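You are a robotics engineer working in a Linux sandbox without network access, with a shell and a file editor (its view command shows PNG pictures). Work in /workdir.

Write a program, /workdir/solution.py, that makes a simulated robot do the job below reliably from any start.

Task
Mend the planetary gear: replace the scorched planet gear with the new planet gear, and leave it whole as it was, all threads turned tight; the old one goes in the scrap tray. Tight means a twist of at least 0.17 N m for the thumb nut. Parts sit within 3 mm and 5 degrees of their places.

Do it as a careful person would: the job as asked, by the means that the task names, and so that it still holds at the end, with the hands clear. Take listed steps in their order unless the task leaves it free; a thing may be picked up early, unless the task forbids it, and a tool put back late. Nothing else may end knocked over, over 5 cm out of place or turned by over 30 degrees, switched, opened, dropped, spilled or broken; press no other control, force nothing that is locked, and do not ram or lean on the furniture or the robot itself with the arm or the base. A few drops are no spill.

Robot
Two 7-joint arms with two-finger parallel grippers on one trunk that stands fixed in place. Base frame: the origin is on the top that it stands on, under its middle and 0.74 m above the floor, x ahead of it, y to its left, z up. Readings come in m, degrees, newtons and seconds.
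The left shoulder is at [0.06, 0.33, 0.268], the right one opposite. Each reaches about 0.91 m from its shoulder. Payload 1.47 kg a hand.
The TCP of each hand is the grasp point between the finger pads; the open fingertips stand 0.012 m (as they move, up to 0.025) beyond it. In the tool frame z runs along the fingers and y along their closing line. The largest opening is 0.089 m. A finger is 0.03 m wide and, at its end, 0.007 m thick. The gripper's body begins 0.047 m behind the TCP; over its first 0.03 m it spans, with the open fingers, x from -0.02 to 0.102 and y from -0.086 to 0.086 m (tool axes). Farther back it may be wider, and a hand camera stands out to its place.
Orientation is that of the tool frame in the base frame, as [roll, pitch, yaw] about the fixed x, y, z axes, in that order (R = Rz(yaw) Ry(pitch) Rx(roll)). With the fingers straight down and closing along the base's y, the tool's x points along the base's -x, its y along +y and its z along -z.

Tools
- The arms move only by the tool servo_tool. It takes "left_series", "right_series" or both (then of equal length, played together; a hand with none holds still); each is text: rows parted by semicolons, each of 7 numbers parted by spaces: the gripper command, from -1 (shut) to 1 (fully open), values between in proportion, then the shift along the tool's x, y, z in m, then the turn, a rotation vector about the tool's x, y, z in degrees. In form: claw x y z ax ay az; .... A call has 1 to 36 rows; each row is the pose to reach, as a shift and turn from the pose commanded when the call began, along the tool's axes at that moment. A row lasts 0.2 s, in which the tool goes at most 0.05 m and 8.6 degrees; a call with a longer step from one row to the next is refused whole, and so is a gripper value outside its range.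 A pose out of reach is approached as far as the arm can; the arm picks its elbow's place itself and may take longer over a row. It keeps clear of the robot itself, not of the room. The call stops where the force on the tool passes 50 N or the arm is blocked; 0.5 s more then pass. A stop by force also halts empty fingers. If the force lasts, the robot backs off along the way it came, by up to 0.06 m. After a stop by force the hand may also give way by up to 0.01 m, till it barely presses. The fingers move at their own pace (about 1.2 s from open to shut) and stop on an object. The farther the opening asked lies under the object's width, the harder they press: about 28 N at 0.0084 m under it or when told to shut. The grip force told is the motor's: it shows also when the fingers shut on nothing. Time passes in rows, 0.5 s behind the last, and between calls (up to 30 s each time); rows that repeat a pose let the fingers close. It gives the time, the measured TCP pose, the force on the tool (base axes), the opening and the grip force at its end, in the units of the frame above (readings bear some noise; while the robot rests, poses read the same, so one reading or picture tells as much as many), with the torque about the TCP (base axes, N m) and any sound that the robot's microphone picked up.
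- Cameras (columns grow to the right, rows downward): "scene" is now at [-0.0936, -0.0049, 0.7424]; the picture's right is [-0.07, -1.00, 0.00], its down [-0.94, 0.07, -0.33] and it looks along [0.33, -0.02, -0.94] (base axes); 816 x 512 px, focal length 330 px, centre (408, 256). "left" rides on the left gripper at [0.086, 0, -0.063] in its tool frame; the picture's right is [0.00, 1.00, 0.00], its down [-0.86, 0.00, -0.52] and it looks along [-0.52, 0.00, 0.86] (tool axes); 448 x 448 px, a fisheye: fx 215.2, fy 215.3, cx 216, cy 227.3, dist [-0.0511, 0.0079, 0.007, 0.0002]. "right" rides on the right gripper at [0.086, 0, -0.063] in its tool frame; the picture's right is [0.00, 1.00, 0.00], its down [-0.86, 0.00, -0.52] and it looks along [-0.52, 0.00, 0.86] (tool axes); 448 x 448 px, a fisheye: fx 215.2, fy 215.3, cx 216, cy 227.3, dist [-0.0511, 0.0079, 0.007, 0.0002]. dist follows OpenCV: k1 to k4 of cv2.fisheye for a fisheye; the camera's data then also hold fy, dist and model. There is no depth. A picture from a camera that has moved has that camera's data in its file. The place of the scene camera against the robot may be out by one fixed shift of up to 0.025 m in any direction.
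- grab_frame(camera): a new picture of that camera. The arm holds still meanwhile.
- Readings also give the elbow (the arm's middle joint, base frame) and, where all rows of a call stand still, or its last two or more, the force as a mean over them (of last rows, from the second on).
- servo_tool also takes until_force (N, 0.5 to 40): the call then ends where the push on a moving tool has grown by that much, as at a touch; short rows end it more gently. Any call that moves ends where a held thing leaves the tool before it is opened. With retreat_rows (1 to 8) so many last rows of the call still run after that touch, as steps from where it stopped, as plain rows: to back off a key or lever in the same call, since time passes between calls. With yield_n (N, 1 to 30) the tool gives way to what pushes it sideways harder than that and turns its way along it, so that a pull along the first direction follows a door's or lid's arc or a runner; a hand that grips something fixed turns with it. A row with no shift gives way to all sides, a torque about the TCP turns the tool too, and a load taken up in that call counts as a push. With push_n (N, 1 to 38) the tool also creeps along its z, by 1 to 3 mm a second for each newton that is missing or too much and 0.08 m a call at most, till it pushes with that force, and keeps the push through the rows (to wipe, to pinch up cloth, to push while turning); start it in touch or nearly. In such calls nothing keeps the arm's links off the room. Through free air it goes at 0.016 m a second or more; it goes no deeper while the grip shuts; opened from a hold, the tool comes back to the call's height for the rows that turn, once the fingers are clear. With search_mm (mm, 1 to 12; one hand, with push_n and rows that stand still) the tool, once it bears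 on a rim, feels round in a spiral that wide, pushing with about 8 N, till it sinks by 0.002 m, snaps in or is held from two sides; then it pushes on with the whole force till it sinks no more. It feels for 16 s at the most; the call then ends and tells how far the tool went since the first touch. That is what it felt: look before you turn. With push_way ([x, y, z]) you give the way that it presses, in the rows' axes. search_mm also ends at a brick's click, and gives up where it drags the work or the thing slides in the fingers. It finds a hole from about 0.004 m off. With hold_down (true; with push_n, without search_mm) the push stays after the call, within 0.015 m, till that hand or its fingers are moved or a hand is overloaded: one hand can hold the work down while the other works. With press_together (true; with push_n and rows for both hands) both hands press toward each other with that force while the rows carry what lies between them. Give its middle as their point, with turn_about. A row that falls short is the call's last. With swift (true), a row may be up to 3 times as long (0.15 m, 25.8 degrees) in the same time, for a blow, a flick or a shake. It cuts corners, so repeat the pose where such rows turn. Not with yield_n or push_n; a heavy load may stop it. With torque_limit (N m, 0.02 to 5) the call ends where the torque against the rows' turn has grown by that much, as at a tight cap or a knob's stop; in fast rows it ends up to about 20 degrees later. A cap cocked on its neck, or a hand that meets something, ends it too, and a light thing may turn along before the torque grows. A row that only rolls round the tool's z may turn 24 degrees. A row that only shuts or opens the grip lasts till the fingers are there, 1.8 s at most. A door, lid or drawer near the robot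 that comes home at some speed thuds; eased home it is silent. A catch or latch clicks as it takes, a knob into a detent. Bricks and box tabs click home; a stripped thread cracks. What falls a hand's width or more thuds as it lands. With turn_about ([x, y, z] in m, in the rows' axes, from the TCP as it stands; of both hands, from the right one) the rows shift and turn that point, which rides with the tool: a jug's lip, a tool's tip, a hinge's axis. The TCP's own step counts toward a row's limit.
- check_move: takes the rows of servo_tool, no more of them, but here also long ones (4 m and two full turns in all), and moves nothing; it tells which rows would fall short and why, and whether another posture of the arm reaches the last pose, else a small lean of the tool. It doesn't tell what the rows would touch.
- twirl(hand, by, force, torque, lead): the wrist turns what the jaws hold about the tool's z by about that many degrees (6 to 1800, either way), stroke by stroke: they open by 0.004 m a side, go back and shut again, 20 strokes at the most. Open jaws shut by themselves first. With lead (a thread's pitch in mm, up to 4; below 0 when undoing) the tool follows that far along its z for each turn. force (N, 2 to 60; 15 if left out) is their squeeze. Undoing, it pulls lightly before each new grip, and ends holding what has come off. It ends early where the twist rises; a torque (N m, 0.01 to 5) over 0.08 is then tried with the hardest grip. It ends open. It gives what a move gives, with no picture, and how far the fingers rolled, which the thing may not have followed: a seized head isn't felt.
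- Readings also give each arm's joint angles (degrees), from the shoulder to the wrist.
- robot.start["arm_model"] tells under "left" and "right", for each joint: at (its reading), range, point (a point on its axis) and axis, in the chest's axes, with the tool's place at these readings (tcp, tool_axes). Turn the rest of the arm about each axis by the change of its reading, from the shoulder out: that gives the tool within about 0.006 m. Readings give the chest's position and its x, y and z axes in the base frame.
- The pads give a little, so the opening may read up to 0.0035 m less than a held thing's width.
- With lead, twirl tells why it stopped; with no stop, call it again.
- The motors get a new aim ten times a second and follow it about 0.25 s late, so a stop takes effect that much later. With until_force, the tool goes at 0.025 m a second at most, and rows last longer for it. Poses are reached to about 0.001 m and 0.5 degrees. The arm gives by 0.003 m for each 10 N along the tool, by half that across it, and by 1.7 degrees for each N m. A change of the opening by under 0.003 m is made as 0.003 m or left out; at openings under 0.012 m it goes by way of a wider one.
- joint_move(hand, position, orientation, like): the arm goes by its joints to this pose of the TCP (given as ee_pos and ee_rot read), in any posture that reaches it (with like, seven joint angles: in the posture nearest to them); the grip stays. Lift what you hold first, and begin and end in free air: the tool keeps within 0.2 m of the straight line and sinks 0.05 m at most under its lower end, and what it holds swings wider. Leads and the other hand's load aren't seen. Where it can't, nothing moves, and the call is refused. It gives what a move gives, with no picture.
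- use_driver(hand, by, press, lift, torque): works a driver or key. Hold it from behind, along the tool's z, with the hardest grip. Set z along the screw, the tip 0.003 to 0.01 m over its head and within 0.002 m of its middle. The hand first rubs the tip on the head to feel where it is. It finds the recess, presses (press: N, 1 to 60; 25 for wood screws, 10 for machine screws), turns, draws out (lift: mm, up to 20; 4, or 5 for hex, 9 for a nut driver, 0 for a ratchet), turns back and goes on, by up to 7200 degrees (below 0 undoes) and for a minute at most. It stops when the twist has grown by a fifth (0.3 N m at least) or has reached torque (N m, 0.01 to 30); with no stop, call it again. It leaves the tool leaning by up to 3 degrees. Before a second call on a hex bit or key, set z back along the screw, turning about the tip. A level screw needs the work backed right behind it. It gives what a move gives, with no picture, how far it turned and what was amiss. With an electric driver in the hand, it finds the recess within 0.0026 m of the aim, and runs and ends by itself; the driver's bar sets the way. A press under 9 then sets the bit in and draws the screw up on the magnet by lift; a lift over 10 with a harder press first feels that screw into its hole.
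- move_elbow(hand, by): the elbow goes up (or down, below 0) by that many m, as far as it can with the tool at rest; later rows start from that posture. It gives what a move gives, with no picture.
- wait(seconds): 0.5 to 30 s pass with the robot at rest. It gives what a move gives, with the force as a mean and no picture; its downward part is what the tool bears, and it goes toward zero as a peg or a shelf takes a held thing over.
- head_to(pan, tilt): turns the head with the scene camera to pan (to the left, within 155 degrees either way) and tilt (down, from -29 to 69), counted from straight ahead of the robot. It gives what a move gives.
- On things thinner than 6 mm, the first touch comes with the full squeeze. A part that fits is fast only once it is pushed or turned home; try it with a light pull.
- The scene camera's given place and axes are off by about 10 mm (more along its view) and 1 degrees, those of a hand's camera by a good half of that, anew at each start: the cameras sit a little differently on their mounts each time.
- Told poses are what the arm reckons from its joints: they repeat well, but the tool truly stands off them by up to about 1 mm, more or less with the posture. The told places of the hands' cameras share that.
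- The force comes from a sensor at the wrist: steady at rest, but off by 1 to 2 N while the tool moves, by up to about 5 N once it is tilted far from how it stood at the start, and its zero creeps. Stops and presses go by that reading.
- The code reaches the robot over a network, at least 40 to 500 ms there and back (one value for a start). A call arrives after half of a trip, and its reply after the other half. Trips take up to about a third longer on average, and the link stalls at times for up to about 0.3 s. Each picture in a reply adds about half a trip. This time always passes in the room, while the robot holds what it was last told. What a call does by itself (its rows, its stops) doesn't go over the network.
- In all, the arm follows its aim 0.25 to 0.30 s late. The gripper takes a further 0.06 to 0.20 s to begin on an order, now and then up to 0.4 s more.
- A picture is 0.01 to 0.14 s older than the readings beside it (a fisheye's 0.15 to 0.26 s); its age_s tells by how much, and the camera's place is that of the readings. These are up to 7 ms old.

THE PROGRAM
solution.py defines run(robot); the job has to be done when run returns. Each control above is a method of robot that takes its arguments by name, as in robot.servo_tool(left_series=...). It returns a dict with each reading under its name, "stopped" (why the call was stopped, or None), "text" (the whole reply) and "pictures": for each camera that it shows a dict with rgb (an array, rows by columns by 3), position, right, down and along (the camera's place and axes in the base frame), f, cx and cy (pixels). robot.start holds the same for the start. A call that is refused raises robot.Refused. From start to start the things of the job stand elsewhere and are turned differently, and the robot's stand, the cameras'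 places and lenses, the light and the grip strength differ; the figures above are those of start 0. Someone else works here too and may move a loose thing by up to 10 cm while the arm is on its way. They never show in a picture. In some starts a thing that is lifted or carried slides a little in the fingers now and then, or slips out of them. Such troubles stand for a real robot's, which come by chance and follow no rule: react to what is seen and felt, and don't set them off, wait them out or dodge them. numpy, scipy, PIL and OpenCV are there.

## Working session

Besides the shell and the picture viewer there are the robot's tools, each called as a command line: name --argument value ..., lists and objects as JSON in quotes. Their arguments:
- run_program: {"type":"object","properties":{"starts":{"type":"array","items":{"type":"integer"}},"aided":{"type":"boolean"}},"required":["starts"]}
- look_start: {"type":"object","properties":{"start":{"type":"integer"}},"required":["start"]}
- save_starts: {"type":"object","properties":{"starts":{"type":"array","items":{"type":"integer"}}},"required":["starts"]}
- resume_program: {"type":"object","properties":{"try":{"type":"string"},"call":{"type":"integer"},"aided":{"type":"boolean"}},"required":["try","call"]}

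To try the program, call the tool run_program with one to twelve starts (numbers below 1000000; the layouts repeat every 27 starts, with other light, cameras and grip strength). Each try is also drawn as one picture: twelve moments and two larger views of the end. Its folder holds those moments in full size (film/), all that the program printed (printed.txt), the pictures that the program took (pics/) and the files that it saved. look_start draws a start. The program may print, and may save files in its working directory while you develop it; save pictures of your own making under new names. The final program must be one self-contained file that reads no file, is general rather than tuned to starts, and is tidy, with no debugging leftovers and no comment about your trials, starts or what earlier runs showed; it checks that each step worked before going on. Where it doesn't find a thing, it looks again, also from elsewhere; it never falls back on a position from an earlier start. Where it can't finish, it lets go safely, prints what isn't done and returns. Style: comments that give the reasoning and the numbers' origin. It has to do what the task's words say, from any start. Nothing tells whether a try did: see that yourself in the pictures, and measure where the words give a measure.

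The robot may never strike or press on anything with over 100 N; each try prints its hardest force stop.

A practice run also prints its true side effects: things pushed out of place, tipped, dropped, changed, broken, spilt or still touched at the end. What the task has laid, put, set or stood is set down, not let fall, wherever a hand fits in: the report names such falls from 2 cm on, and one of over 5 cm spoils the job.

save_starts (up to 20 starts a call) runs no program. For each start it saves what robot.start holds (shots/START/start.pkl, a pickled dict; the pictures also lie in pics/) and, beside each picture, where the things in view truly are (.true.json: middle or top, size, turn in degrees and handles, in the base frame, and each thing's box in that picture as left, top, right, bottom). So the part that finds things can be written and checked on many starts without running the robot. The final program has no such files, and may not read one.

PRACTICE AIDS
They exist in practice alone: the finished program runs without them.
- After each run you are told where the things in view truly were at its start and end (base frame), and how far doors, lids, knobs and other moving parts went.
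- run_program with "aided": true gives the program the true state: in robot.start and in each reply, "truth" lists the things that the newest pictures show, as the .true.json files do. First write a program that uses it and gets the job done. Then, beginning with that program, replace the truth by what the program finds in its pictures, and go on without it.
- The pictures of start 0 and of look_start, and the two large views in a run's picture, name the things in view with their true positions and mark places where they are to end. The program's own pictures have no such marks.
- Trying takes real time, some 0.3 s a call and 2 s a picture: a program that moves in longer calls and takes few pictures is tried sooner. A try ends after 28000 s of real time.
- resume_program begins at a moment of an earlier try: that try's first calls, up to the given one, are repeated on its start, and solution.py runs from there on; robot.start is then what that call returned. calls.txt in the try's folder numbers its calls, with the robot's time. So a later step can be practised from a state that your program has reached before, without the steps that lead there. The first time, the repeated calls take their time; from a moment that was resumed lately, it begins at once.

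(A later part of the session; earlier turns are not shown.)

```bash
cd /workdir && cat src/c_arm.py
```

```text
# ---------------------------------------------------------------------------------- moving

def line(start, goal, step=0.04, turn=8.0):
    """Poses from start to goal, within the servo's 0.05 m and 8.6 degrees a row."""
    way = goal - start
    count = max(1, math.ceil(length(way[:3]) / step), math.ceil(length(way[3:]) / turn))
    return [start + way * k / count for k in range(1, count + 1)]


def apart(a, b):
    """Whether two poses differ by far more than the servo's own 1 mm and 0.5 degrees."""
    return length(a[:3] - b[:3]) > 0.005 or length(a[3:] - b[3:]) > 3


def through(stops, step=0.04):
    return [at for a, b in zip(stops, stops[1:]) if not np.allclose(a, b) for at in line(a, b, step)]


def roll(start, by):
    """Poses of a pure roll, which may go 24 degrees a row."""
    return line(start, start + TURN * by, turn=23.9)


class Arm:
    """One arm. Rows count from the pose last commanded, so that pose is kept in `aim`."""

    def __init__(self, robot, hand):
        self.robot, self.hand = robot, hand
        self.side = 1 if hand == 'left' else -1
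        self.base = UPRIGHTS[1 + self.side]
        self.reply = robot.start
        self.opening = WIDE
        self.mount, self.mat, self.centre = np.zeros(6), None, None
        self.aim, self.samples = self.pose(), 1
        self.lens = (robot.start['pictures'][hand]['position'] - self.aim[:3]) @ tool_axes(self.aim)

    def read(self, name):
        return np.array(self.reply[f'{self.hand}_{name}'], float)

    def pose(self):
        place = self.read('ee_pos')
        axes = Rotation.from_euler('xyz', self.read('ee_rot'), degrees=True).as_matrix()
        yaw, pitch, lean = Rotation.from_matrix(FINGERS_DOWN @ axes).as_euler('ZYX', degrees=True) * [-1, 1, 1]
        # The wrist joint tells in which full turn the yaw lies.
        about = azimuth(place[:2] - self.base) + self.side * self.read('joint angles')[6]
        return np.array([*place, about + wrap(yaw - about), pitch, lean])

    def series(self, rows):
        axes, texts, turn = tool_axes(self.aim), [], np.zeros(3)
        for opening, at in rows:
            short = Rotation.from_matrix(axes.T @ tool_axes(at)).as_rotvec(degrees=True)
            # Past half a turn the shortest rotation flips over, which would read as a swing right round.
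            turn = short * (1 - 360 / length(short)) if length(short - turn) > 180 else short
            numbers = (2 * opening / WIDE - 1, *((at[:3] - self.aim[:3]) @ axes), *turn)
            texts.append(' '.join(f'{n:.5f}' for n in numbers))
        return {f'{self.hand}_series': '; '.join(texts)}

    def play(self, rows, **options):
        """Run (opening, pose) rows; returns why they were stopped, if they were."""
        self.reply = self.robot.servo_tool(**self.series(rows), **options)
        self.opening, goal = rows[-1]
        stopped, at, force = self.reply['stopped'], self.pose(), self.read('ft_force')
        if 'push_n' in options:
            # A push leaves the aim below the tool by the arm's give.
            self.aim = goal + UP * (at[2] - GIVE * force[2] - goal[2])
        elif stopped and options:
            # A touch leaves the aim on the rows' line, as far along as the tool got.
            self.aim = np.where(abs(goal - self.aim) > 1e-5, at, goal)
        elif stopped or apart(at, goal):
            self.aim, self.samples = at, 1
        else:
            self.aim = goal.copy()
            # Friction leaves each pose up to 0.6 mm off its aim, to either side, so the
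            # unloaded poses' running mean is the best guess of what the servo is aiming at.
            if length(force) < 1.5:
                self.samples = min(self.samples + 1, 8)
                self.aim += (at - goal) / self.samples
        self.check_grip()
        return stopped

    def check_grip(self):
        """Fingers are only ever shut on a part, and the narrowest is 0.0227 wide."""
        if self.opening == SHUT and (self.read('finger_gap') < 0.016 or 'left the tool' in str(self.reply['stopped'])):
            raise Astray('the fingers are empty')

    def follow(self, path, opening=None):
        """Go through free air; a move may fall short without a word, so its end is checked."""
        opening = self.opening if opening is None else opening
        for first in range(0, len(path), 20):
            rows = [(opening, at) for at in path[first:first + 20]]
            if stopped := self.play(rows):
                raise Trouble(stopped)
            if apart(self.pose(), rows[-1][1]):
                raise OutOfReach('the arm fell short of its aim')

    def go(self, goal, step=0.04, opening=None):
        self.follow(line(self.aim, goal, step), opening)

    def rise(self, z, step=0.04):
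        self.go(self.aim + UP * (z - self.aim[2]), step)

    def lift(self, z):
        """Take the empty hand up to z. Under a shoulder it edges away from there, towards the open middle."""
        for _ in range(8):
            with contextlib.suppress(OutOfReach):
                return self.rise(max(z, self.aim[2]), 0.03)
            note('EDGE', self.aim)
            xy = self.aim[:2]
            aside = xy + 0.012 * (unit(azimuth(MIDDLE - xy)) + unit(azimuth(min(xy - UPRIGHTS, key=length))))
            self.play([(self.opening, pose(aside, *self.aim[2:]))], until_force=5)

    def fingers(self, opening):
        self.play([(opening, self.aim)])
        return float(self.read('finger_gap'))

    def touch(self, z, force, step=0.003):
        """Go straight down or up until `force` is against it, to z at most; returns the height reached."""
        path = line(self.aim, self.aim + UP * (z - self.aim[2]), step)
        if not self.play([(self.opening, at) for at in path], until_force=force) and apart(self.pose(), path[-1]):
            raise OutOfReach('the arm fell short of its aim')
        return self.pose()[2]

    def lower(self, z):
        """Go straight down through what should be free air, ready to stop at a touch."""
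        if self.aim[2] > z and self.touch(z, 5, 0.005) > z + 0.002:
            raise Trouble('the hand met something on its way down')

    def holds_fast(self):
        """Try what is in the fingers with a light pull. The pads take up some 3 mm before it is felt."""
        aim = self.aim.copy()
        for lift in (0.002, 0.0035, 0.005, 0.0065, 0.008):
            self.play([(SHUT, aim + UP * lift)] * 3)
            if self.read('ft_force')[2] < -4.5:
                note('fast at', lift, self.read('ft_force')[2])
                self.play([(SHUT, aim)])
                return True
        return False

    def settle(self, goal):
        """Come down onto goal to 0.25 mm. Friction swallows small moves, but its error repeats."""
        aim = goal.copy()
        for _ in range(4):
            self.follow(line(self.aim, aim + UP * 0.008, 0.02) + line(aim + UP * 0.008, aim, 0.004) + [aim])
            miss = goal[:2] - self.pose()[:2]
            if length(miss) < 0.00025:
                break
            aim = self.aim.copy()
            aim[:2] += 0.8 * miss

    def verdict(self, path, opening):
        rows = [(opening, at) for at in path[::-(len(path) // 36 + 1)][::-1]]
        return self.robot.check_move(**self.series(rows))['text']

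    def can(self, path):
        return 'every row is in reach' in self.verdict(path, self.opening)

    def route(self, goal, opening, floor, step):
        """A way that keeps above floor(poses) and ends over goal, from where goal can be reached.

        Near the robot's own body the tool may have to turn last, first, or up over the gear.
        """
        start, hub = self.aim, [*self.centre, TRAVEL]
        for via in ([], [np.r_[goal[:3], start[3:]]], [np.r_[start[:3], goal[3:]]],
                    [np.r_[hub, start[3:]], np.r_[hub, goal[3:]]]):
            across = np.array([start, *through([start, *via, goal], step)])
            across[:, 2] = np.maximum(across[:, 2], ndimage.maximum_filter1d(floor(across), 3))
            path = through([start, *across])
            verdict = self.verdict(path + line(across[-1], goal), opening)
            if 'every row is in reach' in verdict:
                return path
            if 'no clear posture' in verdict:
                break
        return None

    def yaws(self, xy, step=22.5):
        """The yaws that the wrist allows there: 165 degrees to either side of the arm's heading."""
        heading = azimuth(xy[:2] - self.base)
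        return [yaw for yaw in np.arange(-270, 271, step) if abs(yaw - heading) < 161]

    def swing(self, goal):
        """Go by the joints, high above the bench, into the plain elbow-up posture."""
        heading = azimuth(goal[:2] - self.base)
        # The robot's search for a way is a matter of chance, so a refusal is not final.
        for _ in range(4):
            with contextlib.suppress(self.robot.Refused):
                self.reply = self.robot.joint_move(
                    hand=self.hand, position=goal[:3].tolist(), orientation=[180, 0, float(wrap(goal[3]))],
                    like=[-self.side * heading, -25, 0, 115, 0, 80, self.side * (goal[3] - heading)])
                if length(self.pose()[:3] - goal[:3]) < 0.01:
                    self.aim, self.samples = goal.copy(), 4
                    return
        self.aim = self.pose()
        raise Trouble(f'the {self.hand} arm did not swing round')

    def tangled(self):
        """An awkward reach lets the elbow sink from its usual 0.5, or flips the wrist; joints then meet their ends."""
        twist, bend = self.read('joint angles')[4:6]
        return self.read('elbow')[2] < 0.4 or abs(twist) > 90 or bend < 0

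    def lift_clear(self):
        """Joint moves may sink by 0.05 m, and the leaflet's stand is 0.265 m high."""
        if self.aim[2] < 0.35:
            self.lift(0.37)

    def stand_by(self):
        """Out to the arm's own side, clear of the bench and of the scene camera's view."""
        self.lift_clear()
        self.swing(pose(self.base + 0.58 * unit(75 * self.side), 0.38, -75 * self.side))

    def look(self):
        """A picture at rest: it is up to 0.26 s old, and the arm creeps for 0.5 s after a move."""
        self.reply = self.robot.wait(seconds=0.6)
        self.check_grip()
        at, half = self.pose(), self.read('finger_gap') / 2
        picture = self.robot.grab_frame(camera=self.hand)['pictures'][self.hand]
        # The told camera place and the told tool pose disagree by 1 mm; it is the tool that is moved.
        view = View(dict(picture, position=at[:3] + tool_axes(at) @ self.lens), self.mount, self.mat)
        for side in (-1, 1):
            finger = [(x, side * y, z) for x in (-0.02, 0.02) for z, spread in ((0.027, 0.012), (-0.04, 0.05))
                      for y in (half - 0.002, half + spread)]
            view.hide(at[:3] + np.array(finger) @ tool_axes(at).T)
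        view.clear[310:] = False  # rows that the gripper's knuckles and body fill
        return view


class Bench:
    """Where the mat is free, on a grid of 4 mm, and where the gear and the tray stand."""
    STEP = 0.004

    def __init__(self, centre, tray, views):
        self.centre, self.tray = centre, tray
        self.xy = grid(centre, 0.48, self.STEP)
        self.free = np.zeros(self.xy.shape[:2], bool)
        for view in views:
            self.add(view)
        # The gear's square plate is turned so that the least mat shows where it would be.
        squares = [abs(turned(self.xy - centre, -turn)).max(-1) - PLATE_HALF for turn in range(90)]
        turn = np.argmin([(0.008 - square[self.free]).clip(0).sum() for square in squares])
        self.corners = centre + math.sqrt(2) * PLATE_HALF * unit(turn + np.arange(45, 360, 90))
        self.off_plate = squares[turn]

    def add(self, view, shift=0.0):
        """Things can hide mat from a camera but never feign it, so mat seen once is free."""
        self.free |= ndimage.binary_opening(view.masks(self.xy + shift, 0)['mat'])

    def renew(self, view, near):
        """Take over what a fresh picture shows near the hand."""
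        masks = view.masks(self.xy, 0)
        fresh = masks['seen'] & (length(self.xy - near) < 0.11)
        self.free[fresh] = ~ndimage.binary_opening(~masks['mat'])[fresh]

    def mark(self, xy, radius, free):
        self.free[(length(self.xy - xy) < radius) & (self.off_plate > 0)] = free

    def lookup(self, values, xy):
        cells = np.round((xy[..., :2] - self.xy[0, 0]) / self.STEP).astype(int).clip(0, len(values) - 1)
        return values[cells[..., 0], cells[..., 1]]

    def heights(self, posts=()):
        """How high things may stand, given (place, radius, top) posts for those that are known.

        What is wide and unknown may be the leaflet's stand, which rises by 1.4 for each 1 of depth.
        """
        by_tray = (length(self.xy - self.tray) < length(TRAY_HALF) + 0.015) & (self.off_plate > 0)
        unknown = ~(self.free | by_tray | (self.off_plate < 0.015))
        height = np.where(self.free, 0, (1.4 * self.STEP * ndimage.distance_transform_edt(unknown)).clip(PLATE_TOP))
        height[by_tray & ~self.free] = TRAY_RIM
        for place, radius, top in [(self.centre, RING_RADIUS, RING_TOP), *posts]:
            height[(length(self.xy - place) < radius) & (height < top)] = top
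        return height

    def clashes(self, poses, points, heights):
        """For each pose, how deep the tool's points would lie in things at the most."""
        points = np.array([at[:3] + points @ tool_axes(at).T for at in poses])
        there = self.lookup(heights, points)
        return np.where(there > 0, there - points[..., 2], -1).max(1)


def fingertip(opening):
    """How far the tips stand beyond the TCP: they swing on an arc, from 0.025 nearly shut to 0.012 wide open."""
    return 0.025 - 0.013 * ((opening - 0.008) / (WIDE - 0.008)) ** 2


def hand_points(opening):
    """The outside of the fingers and of the gripper's body, in the tool's frame."""
    tip = fingertip(opening)
    fingers = [(x, side * (opening / 2 + out), z) for x in (-0.015, 0, 0.015) for side in (-1, 1)
               for out, z in ((0.001, tip), (0.008, tip), (0.022, 0.01), (0.035, -0.005))]
    # The body's profile, from the wrist over its back and face to the camera's housing.
    profile = np.array([(-0.06, -0.25), (-0.055, -0.125), (-0.025, -0.065), (-0.025, -0.047), (0.11, -0.047),
                        (0.125, -0.095)])
    body = [(x, y, z) for a, b in zip(profile, profile[1:]) for y in np.linspace(-0.09, 0.09, 13)
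            for x, z in np.linspace(a, b, 1 + math.ceil(length(b - a) / 0.015))]
    return np.array(fingers + body)
```

```bash
cd /workdir && sed -n 1,450p src/d_job.py
```

```text
# ---------------------------------------------------------------------------------- the job

@dataclass
class Part:
    kind: Kind
    stud: float = None        # azimuth of its stud; None for the parts on the sun's shaft
    place: np.ndarray = None  # where it was last known to be loose; None while it is in the gear
    turn: float = 0.0         # azimuth of a tooth or arm; for the wheel, its turn since it came off
    twist: float = 0.0        # in N m, to which a nut has been tightened
    astray: bool = False      # it is somewhere about `place`, and may lie anyhow
    balks: list = field(default_factory=list)  # the tool's angles and the width of each grip that failed


@dataclass
class Hold:
    """How a part sits in the fingers."""
    part: Part
    hang: float          # its foot below the TCP
    offset: np.ndarray   # its middle from the TCP, in the axes of a tool at yaw 0
    turn: float          # its turn against the tool's yaw
    pitch: float = 0.0   # of the tool, for setting it down

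    def tool_pose(self, xy, foot, yaw):
        return pose(xy - turned(self.offset, yaw), foot + self.hang, yaw, self.pitch)

    def points(self):
        """Points all over the part's top and underside, in the tool's frame."""
        kind = self.part.kind
        disc = [self.offset + radius * unit(angle) for radius in np.linspace(0, kind.radius, 5)
                for angle in range(0, 360, 15)]
        points = [(*xy, z - self.hang) for xy in disc for z in (0, kind.height)]
        return np.array(points) @ tool_axes(pose((0, 0), 0, 0, self.pitch))


def best_grip(part, middle, axes, piece, yaw, pitch):
    """Cost, tool pose and hold for taking a part that lies anyhow by one of its round pieces, or None.

    The fingers close level and across the part's axis, so that the hand rights it by changing its
    pitch, as far as the bench allows; what tilt is left takes another round.
    """
    kind, axis, (radius, bottom, top) = part.kind, axes[:, 2], piece
    skew = abs(axis[:2] @ unit(yaw + 90))
    if skew > 0.2:
        return None
    upright = wrap(pitch + azimuth([axis[2], axis[:2] @ unit(yaw)]))
    tool = tool_axes(pose((0, 0), 0, yaw, pitch))
    ends = {end: tool_axes(pose((0, 0), 0, 0, end)) for end in np.clip(upright, END_PITCHES, PITCHES[-1])}
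    # In the tool's axes, from the piece's middle: the part's middle, its body, and the piece's axis.
    centre = (kind.height - bottom - top) / 2 * axis @ tool
    body = centre + np.linspace(solid(kind), np.roll(solid(kind), 9, 1), 5).reshape(-1, 3) @ axes.T @ tool
    spine = np.linspace(-0.5, 0.5, 9)[:, None] * (top - bottom) * axis @ tool
    hand, tip, ways = hand_points(2 * radius), fingertip(2 * radius), []
    for x, z, end in itertools.product((0, -0.008, 0.008), tip - np.array([0.01, 0.007, 0.004, 0.002, -0.001]), ends):
        spot = np.array([x, 0, z])
        at = np.r_[middle - tool @ (spot + centre), yaw, pitch, 0]
        # The pads must bear on 6 mm of the piece, and nothing wider may come between the fingers.
        reach = tip - 0.004 * abs(math.sin(math.radians(upright)))
        held = (top - bottom) * np.mean((abs(x + spine[:, 0]) < 0.012) & (z + spine[:, 2] < reach))
        wider = (abs(body[:, 1]) > radius + 0.004) & (abs(x + body[:, 0]) < 0.016) & (z + body[:, 2] < tip + 0.001)
        if held > 0.006 and not wider.any() and at[2] + (hand @ tool[2]).min() > 0.002:
            hang = -((spot + body) @ ends[end][2]).min()
            drop = max(-(hand @ ends[end][2]).min() - hang, 0)
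            # In m of crowding: 10 degrees of tilt left count as 2 mm, and so does a drop of 3 mm at the end.
            cost = (2e-4 * abs(upright - end) + 0.7 * drop + 0.4 * max(0.011 - held, 0) + 0.1 * (abs(x) + z - tip)
                    + 3e-5 * (abs(pitch) + abs(end)) + 0.005 * skew + 1e-5 * abs(yaw)
                    + sum(0.01 if length(wrap(at[3:] - angles)) < 20 else 0.003
                          for angles, width in part.balks if width == 2 * radius))
            offset = (ends[end] @ (spot + centre))[:2] * [1, 0]
            ways.append((cost, at, Hold(part, hang + drop, offset, part.turn - yaw, end)))
    return min(ways, key=lambda way: way[0], default=None)


# Beyond these pitches the hand's body would reach lower than its fingers.
PITCHES = (-25, -12, 0, 12, 25, 38, 50, 60)
# Setting down, a part that hangs low leaves room for more. An upturned planet needs that,
# as it falls back onto its hub unless it is turned by over 80 degrees at one go.
END_PITCHES = (-25, -42)
# How much wider than a fallen part the fingers open: its place is known to 3 mm.
CLEARANCE = 0.011
# Where to try next when a part bears on a rim: rings of 0.7 and 1.4 mm round the aim.
PROBES = [np.zeros(2)] * 2 + [0.0007 * ring * unit(60 * k / ring) for ring in (1, 2) for k in range(6 * ring)]
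# Degrees of one stroke on a nut: six rows of pure roll.
STROKE = 143
# At each step. Righting a nut that lies on its head alone takes five.
ATTEMPTS = 20


class Job:
    def __init__(self, robot):
        self.robot = robot
        self.arms = [Arm(robot, 'left'), Arm(robot, 'right')]
        self.arm = self.bench = self.hold = None
        self.wheel, self.carrier, self.old, self.new = Part(WHEEL), Part(CARRIER), Part(OLD), Part(NEW)
        self.nuts = [Part(NUT) for _ in range(3)]
        self.parts = [self.wheel, *self.nuts, self.carrier, self.old, self.new]

    # ------------------------------------------------------------ getting to know the bench

    def survey(self):
        """Find the gear and what belongs to it; failing that, from another side and with the other hand."""
        for attempt, (pan, tilt) in enumerate(((0, 69), (0, 50), (40, 60), (-40, 60))):
            try:
                for arm in self.arms:
                    arm.stand_by()
                self.robot.head_to(pan=pan, tilt=tilt)
                self.robot.wait(seconds=0.5)
                return self.take_stock(View(self.robot.grab_frame(camera='scene')['pictures']['scene']), attempt % 2)
            except Trouble as trouble:
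                note('MISHAP survey', repr(trouble))
                mishap = trouble
        raise mishap

    def take_stock(self, scene, swap_arms):
        """Place things roughly by the scene camera, then finely by a hand's."""
        # The patch searched is all that both arms can reach in front of the robot.
        ring = find_ring(scene, np.array([0.25, 0]), 0.4)
        if ring is None:
            raise Trouble('the planetary gear is not to be seen')
        centre = ring[0]
        scene.learn_mat(centre)
        spares, tray = find_shapes(scene, NEW, centre, 0.45), find_tray(scene, centre, 0.45)
        # An arm can't work close to its own base, so the one across from the spare gear begins.
        far_side = spares[0] if spares else tray[0] if tray else centre
        self.bring_in(self.arms[int(far_side[1] > centre[1]) ^ swap_arms], centre)
        views = self.calibrate(centre)

        # The scene camera is out by up to 0.035 m; the ring shows by how much.
        shift = centre - self.arm.centre
        # What that camera has missed is searched for later, beginning over the gear.
        self.new.place = spares[0] - shift if spares else self.arm.centre
        self.bench = Bench(self.arm.centre, tray[0] - shift if tray else self.arm.centre, views)
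        self.bench.add(scene, shift)
        for nut, stud in zip(self.nuts, find_studs(views, self.arm.centre)):
            nut.stud = stud
        self.old.stud = self.new.stud = self.carrier.turn = self.nuts[0].stud

    def bring_in(self, arm, centre):
        """Put an arm to work over the gear, at a height from which its camera takes in the mat round it."""
        if self.arm not in (None, arm):
            self.arm.stand_by()
        self.arm = arm
        arm.lift_clear()
        arm.swing(pose(centre + [0.05, 0], 0.36, 0))
        arm.go(pose(centre, 0.22, 0), opening=WIDE)

    def calibrate(self, centre):
        """Calibrate the hand camera on the ring gear; returns the views taken."""
        arm = self.arm
        views = [arm.look()]
        ring = find_ring(views[0], centre, 0.09)
        if ring is None:
            raise Trouble('the hand camera does not see the ring gear')
        # Rolls show where the tool's axis lies, shifts give the scale and the camera's own roll.
        for shift, z, yaw in (((0, 0), 0.135, 0), ((0, -0.04), 0.135, -65), ((0.04, 0), 0.135, -65),
                              ((0, 0.04), 0.135, -65), ((0, 0.04), 0.135, 0), ((0, 0.04), 0.135, 65),
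                              ((0.04, 0), 0.135, 65), ((0, -0.04), 0.135, 65), ((0, -0.04), 0.135, 0),
                              ((0, 0), 0.112, 0)):
            path = line(arm.aim, pose(ring[0] + shift, z, yaw))
            if arm.can(path):
                arm.follow(path)
                views.append(arm.look())
        arm.rise(TRAVEL)
        arm.mount, arm.centre = fit_mount([view.picture for view in views], ring[0])
        for view in views:
            view.place, view.axes = view.mounted(arm.mount)
        views[0].learn_mat(arm.centre)
        arm.mat = views[0].mat
        for view in views:
            view.mat = arm.mat
        return views

    def seat(self, part):
        return self.arm.centre + (0 if part.stud is None else STUD_RADIUS * unit(part.stud))

    def others(self, part):
        """Kind and middle of each other part whose place is known, the two sound planets included."""
        known = [(NEW, np.r_[self.seat(nut), NEW.seat + NEW.height / 2]) for nut in self.nuts[1:]]
        for other in self.parts:
            if other is not part and not other.astray:
                xy, foot = (self.seat(other), other.kind.seat) if other.place is None else (other.place, 0)
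                known.append((other.kind, np.r_[xy, foot + other.kind.height / 2]))
        return known

    def heights(self, part):
        """The bench's heights, with the shaft, the studs and all parts but this one."""
        posts = [(self.arm.centre, 0.008, SHAFT_TOP)] + [(self.seat(nut), 0.006, STUD_TOP) for nut in self.nuts]
        posts += [(middle[:2], radius + 0.001, middle[2] - kind.height / 2 + top)
                  for kind, middle in self.others(part) for radius, _, top in kind.stack]
        if self.carrier.place is None:
            posts += [(self.arm.centre + out * unit(nut.stud), ARM_HALF + 0.002, CARRIER.seat + CARRIER.waist)
                      for nut in self.nuts for out in (0.025, 0.035, STUD_RADIUS)]
        elif part is not self.carrier:
            posts.append((self.carrier.place, CARRIER.radius, CARRIER.waist))
        return self.bench.heights(posts)

    def room(self, part):
        """How far each place on the bench is from anything but this part."""
        return ndimage.distance_transform_edt(self.heights(part) == 0) * Bench.STEP

    # ------------------------------------------------------------ getting about

    def floor(self, poses):
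        """The TCP's least heights on its way. A load goes as low as it safely can, 6 mm over the
        ring and all that is higher, so that it has not far to fall if it slips."""
        if self.hold is None:
            # A fallen carrier may stand on edge.
            return np.full(len(poses), TRAVEL + 0.035 * self.carrier.astray)
        points = np.r_[hand_points(self.arm.read('finger_gap')), self.hold.points()]
        heights = ndimage.maximum_filter(self.heights(self.hold.part).clip(RING_TOP), 5)
        return np.minimum(poses[:, 2] + self.bench.clashes(poses, points, heights) + 0.006, TRAVEL + 0.02)

    def approach(self, poses, opening=SHUT):
        """Go over the first of these poses that is in reach, and return that pose."""
        for at in poses:
            path = self.arm.route(at, opening, self.floor, 0.04 if self.hold is None else 0.015)
            if path is not None:
                self.arm.follow(path, opening)
                return at
        raise OutOfReach('the arm does not get there')

    def crowding(self, poses, part, opening):
        """For each pose, how far the open hand may reach into things round the part, with 5 mm to spare.

        What comes within 4 and 12 mm of it sideways counts too, but less.
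        """
        heights, points = self.heights(part), hand_points(opening)
        return sum(weight * (self.bench.clashes(poses, points, ndimage.maximum_filter(heights, size)) + 0.005).clip(0)
                   for size, weight in ((1, 0.7), (3, 0.2), (7, 0.1)))

    def ranked(self, poses, part, limit=np.inf):
        """The roomiest poses first, and among equals those with the least yaw."""
        crowding = self.crowding(poses, part, part.kind.opening)
        return [poses[k] for k in np.argsort(crowding + [abs(at[3]) * 1e-5 for at in poses]) if crowding[k] < limit]

    @staticmethod
    def like_yaws(turn, period):
        """The yaws within 120 degrees that differ from turn by whole periods, the least first."""
        return sorted((yaw for yaw in wrap(turn + np.arange(0, 360, period)) if abs(yaw) < 121), key=abs)

    # ------------------------------------------------------------ finding and taking

    def sight(self, view, part, within):
        """The part's middle and turn in this view. Other nuts and the plate's bolts are passed over."""
        others = [p.place for p in self.parts if p is not part and p.kind is part.kind and p.place is not None]
        found = [(centre, turn) for centre, turn in find_loose(view, part.kind, part.place, within)
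                 if all(length(centre - other) > 0.01 for other in others)
                 and self.bench.lookup(self.bench.off_plate, centre) > 0.004]
        return found[0] if found else None

    def search(self, find):
        """Look all round from above until find(view) gives something."""
        for z, shift in ((0.2, 0.05), (0.16, 0.11), (0.3, 0.05)):
            for yaw in (0, 45, 85, -45, -85):
                try:
                    self.approach([pose(self.arm.centre + shift * unit(yaw), z, yaw)], WIDE)
                except OutOfReach:
                    continue
                if found := find(self.arm.look()):
                    return found
        return None

    def stand_over(self, part):
        """Bring the open hand 0.04 m over a loose part and measure it there; returns the grip pose."""
        arm, kind, over = self.arm, part.kind, None
        for _ in range(8):
            if over is None:
                self.bench.mark(part.place, kind.radius + 0.003, True)
                poses = [pose(part.place, kind.hang, yaw) for yaw in arm.yaws(part.place)]
                # The wheel is best taken from the side from which the wrist can put it back turned as it was.
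                handy = [at for at in self.ranked(poses, part, 0.004)
                         if kind is WHEEL and abs(wrap(at[3] - part.turn)) < 80]
                over = self.approach(handy + self.ranked(poses, part), WIDE)
            view = arm.look()
            self.bench.renew(view, arm.aim[:2])
            found = self.sight(view, part, 0.13)
            if found is None:
                found, over = self.search(lambda view: self.sight(view, part, 0.35)), None
                if found is None:
                    raise Astray(f'the {kind.name} is not to be seen')
            if length(found[0] - part.place) > 0.012:
                note('moved', kind.name, part.place, found[0])
                self.bench.mark(part.place, kind.radius, True)
                over = None
            part.place = found[0]
            if kind is not WHEEL:
                # A picture tells the turn only up to a whole arm, or six teeth.
                part.turn += wrap(found[1] - part.turn, 120)
            if over is not None:
                over = pose(part.place, kind.hang, over[3])
                if arm.aim[2] < over[2] + 0.045:
                    return over
                arm.go(pose(over, arm.aim[2], over[3]), opening=kind.opening + 0.02)
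                arm.lower(over[2] + 0.04)
        raise Trouble(f'the {kind.name} does not stay in its place')

    def close_on(self, kind, width=None, slack=0.003):
        """Shut the fingers; returns the tool's pose, which may have crept by 1 mm before they touched."""
        gap = self.arm.fingers(SHUT)
        note('margin', 'gap', 1000 * (gap - (width or kind.width)), kind.name)
        if abs(gap - (width or kind.width)) > slack:
            raise Trouble(f'the fingers did not close on the {kind.name}')
        return self.arm.pose()

    def inspect(self, part, hang):
        """A view, and in it the middle of the part in the hand, from the TCP; None if its top is elsewhere."""
        view, at = self.arm.look(), self.arm.pose()
        top = find_top(view, part.kind, at[:2], at[2] - hang)
        return view, None if top is None else turned(top - at[:2], -at[3])

    def pick_up(self, part):
        """Take a part that stands on the mat."""
        arm, kind = self.arm, part.kind
        over = self.stand_over(part)
        arm.go(pose(over, arm.aim[2], over[3]), opening=kind.opening)
        arm.lower(over[2])
        at = self.close_on(kind)
        # The fingers centre the part along their closing line.
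        expected = turned(part.place - at[:2], -at[3]) * [1, 0]
        seen = self.inspect(part, at[2])[1]
        note('picked', kind.name, 'expected', expected, 'seen', seen)
        self.hold = Hold(part, at[2], expected if seen is None else seen, part.turn - at[3])
        self.bench.mark(part.place, kind.radius + 0.006, True)
        arm.rise(at[2] + 0.01, 0.005)

    def take_off(self, part):
        """Lift a part off its stud or shaft; after a slip it may be perched higher than its seat."""
        arm, kind, seat = self.arm, part.kind, self.seat(part)
        z = kind.seat + kind.hang
        if kind is NUT:
            yaws = [-STROKE / 2]
        elif kind in (OLD, NEW):
            # The fingers close along the ring, where there is room for them.
            yaws = self.like_yaws(part.stud, 180)
        else:
            yaws = self.like_yaws(part.turn, 120) if kind is CARRIER else [0]
        at = self.approach([pose(seat, z, yaw) for yaw in yaws], kind.opening)
        if kind is NUT and not arm.can([at, *roll(at, STROKE)]):
            raise OutOfReach('the wrist has no room to turn the nut')
        arm.settle(at + UP * 0.02)
        if (landed := arm.touch(z, 4, 0.005)) > z + 0.002:
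            arm.rise(landed + 0.003)
        at = self.close_on(kind)
        hang = min(at[2] - kind.seat, kind.hang + 0.001)
        seen = self.inspect(part, hang)[1]
        note('gripped', kind.name, 'expected', turned(seat - at[:2], -at[3]), 'seen', seen, 'above', at[2] - z)
        if kind is NUT:
            self.unscrew()
        part.place, part.astray = seat, False
        self.hold = Hold(part, hang, np.zeros(2) if seen is None else seen, part.turn - at[3])
        self.pull_free(hang + 0.006 + (SHAFT_TOP if part.stud is None else STUD_TOP))

    def pull_free(self, z):
        """Lift the part, or leave it where it is if it resists. Only the wheel's push fit takes a firm pull."""
        part = self.hold.part
        if self.arm.touch(z, 32 if part.kind is WHEEL else 10, 0.004) < z - 0.003:
            self.hold, part.astray = None, True
            raise Trouble(f'the {part.kind.name} sticks')

    def unscrew(self):
        """Turn the nut off, which takes some 16 strokes. After each, a pull of 3 mm tells if it is free."""
        arm = self.arm
        start, rows = arm.aim.copy(), []
        for stroke in range(24):
            begin = start + UP * LEAD * stroke * STROKE / 360
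            end = begin + TURN * STROKE
            rows += [(SHUT, at) for at in [begin, *roll(begin, STROKE), end + UP * 0.003, end + UP * 0.003]]
            if stopped := arm.play(rows):
                raise Trouble(stopped)
            if arm.read('ft_force')[2] > -2.5 and not arm.holds_fast():
                note('unscrewed', stroke)
                return
            end = end + UP * LEAD * STROKE / 360
            rows = [(SHUT, end)] + [(NUT.opening, at) for at in [end, *roll(end, -STROKE)]]
        raise Trouble('a thumb nut does not come off')

    def stand_on_mat(self, part):
        """See that a part stands upright on the mat, wherever it is now."""
        if part.astray:
            self.retrieve(part)
        elif part.place is None:
            self.take_off(part)
        if self.hold is not None:
            self.park()

    # ------------------------------------------------------------ getting back what has gone astray

    def look_round(self, near):
        """Views of a place from three sides; close to the robot's body, from further off."""
        arm, views = self.arm, []
        for yaw in (-80, 0, 80):
            with contextlib.suppress(OutOfReach):
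                self.approach([pose(near + share * (arm.centre + [0.05, 0] - near), 0.135, yaw * swing)
                               for share in (0, 0.25, 0.5) for swing in (1, 0.6)], WIDE)
                views.append(arm.look())
                self.bench.renew(views[-1], near)
        for view in views:
            self.bench.add(view)
        return views

    def confirm(self, test, near):
        """Whether a view of a place passes the test: from where the hand is, or else from another side."""
        return test(self.arm.look()) or any(map(test, self.look_round(near)))

    def lie_in(self, views, part, near):
        """The part's middle and axes as these views show them, or None."""
        kind, bench, seat = part.kind, self.bench, self.seat(part)
        if kind is NUT and sum(find_top(view, NUT, seat, NUT.seat + 0.005) is not None for view in views) > 1:
            return np.r_[seat, NUT.seat + NUT.height / 2], np.eye(3)
        # Things of a like colour say neither yes nor no, nor does what may hide a small nut.
        spin = Rotation.from_euler('z', self.carrier.turn, degrees=True).as_matrix()
        alike = [1.1 * solid(other) @ spin.T + middle for other, middle in self.others(part)
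                 if kind in (other, NUT) or {other, kind} == {NEW, CARRIER}]
        alike += {NUT: [[drum(bench.corners, 0.002, 0, PLATE_TOP)]],
                  WHEEL: [[drum([bench.tray], length(TRAY_HALF), 0, TRAY_RIM)]]}.get(kind, [])
        for view, piece in itertools.product(views, itertools.chain(*alike)):
            view.hide(piece)
        barred = (bench.heights() > 0.05) | (kind is NUT) & (bench.off_plate < 0.005)
        return find_lying(views, kind, near, lambda places: bench.lookup(barred, places),
                          lambda place: bench.lookup(bench.off_plate, place) > 0) if len(views) > 1 else None

    def locate(self, part):
        """Find a part however it lies: first where it was last, then all over the mat."""
        last, tiles = part.place, grid(self.arm.centre, 0.3, 0.15).reshape(-1, 2)
        on_mat = self.bench.lookup(ndimage.uniform_filter(1. * self.bench.free, 37), tiles) > 0.15
        tiles = tiles[on_mat | (length(tiles - self.arm.centre) < 0.01)]
        for near in [last, *sorted(tiles, key=lambda tile: length(tile - last))]:
            lie = self.lie_in(self.look_round(near), part, near)
            if lie and length(lie[0][:2] - near) > 0.04:
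                lie = self.lie_in(self.look_round(lie[0][:2]), part, lie[0][:2])
            if lie:
                part.place = lie[0][:2]
                return lie
        raise Lost(f'the {part.kind.name} is nowhere to be seen')

    def grips(self, part, middle, axes):
        """Ways to take a part that lies anyhow, the best first, as (pose, hold, width)."""
        ways = []
        for piece in part.kind.stack:
            width = 2 * piece[0]
            some = [way for yaw in self.arm.yaws(middle, 11.25) for pitch in PITCHES
                    if width > 0.02 and (way := best_grip(part, middle, axes, piece, yaw, pitch))]
            if some:
                crowding = self.crowding([at for _, at, _ in some], part, width + CLEARANCE)
                # Past the 5 mm to spare the hand would bump into something, which no righting makes up for.
                crowding += 3 * (crowding - 0.005).clip(0)
                ways += [(cost + more, at, hold, width) for (cost, at, hold), more in zip(some, crowding)]
        return [way[1:] for way in sorted(ways, key=lambda way: way[0])]

    def retrieve(self, part):
        """Get hold of a part that has gone astray or is hard to get at."""
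```

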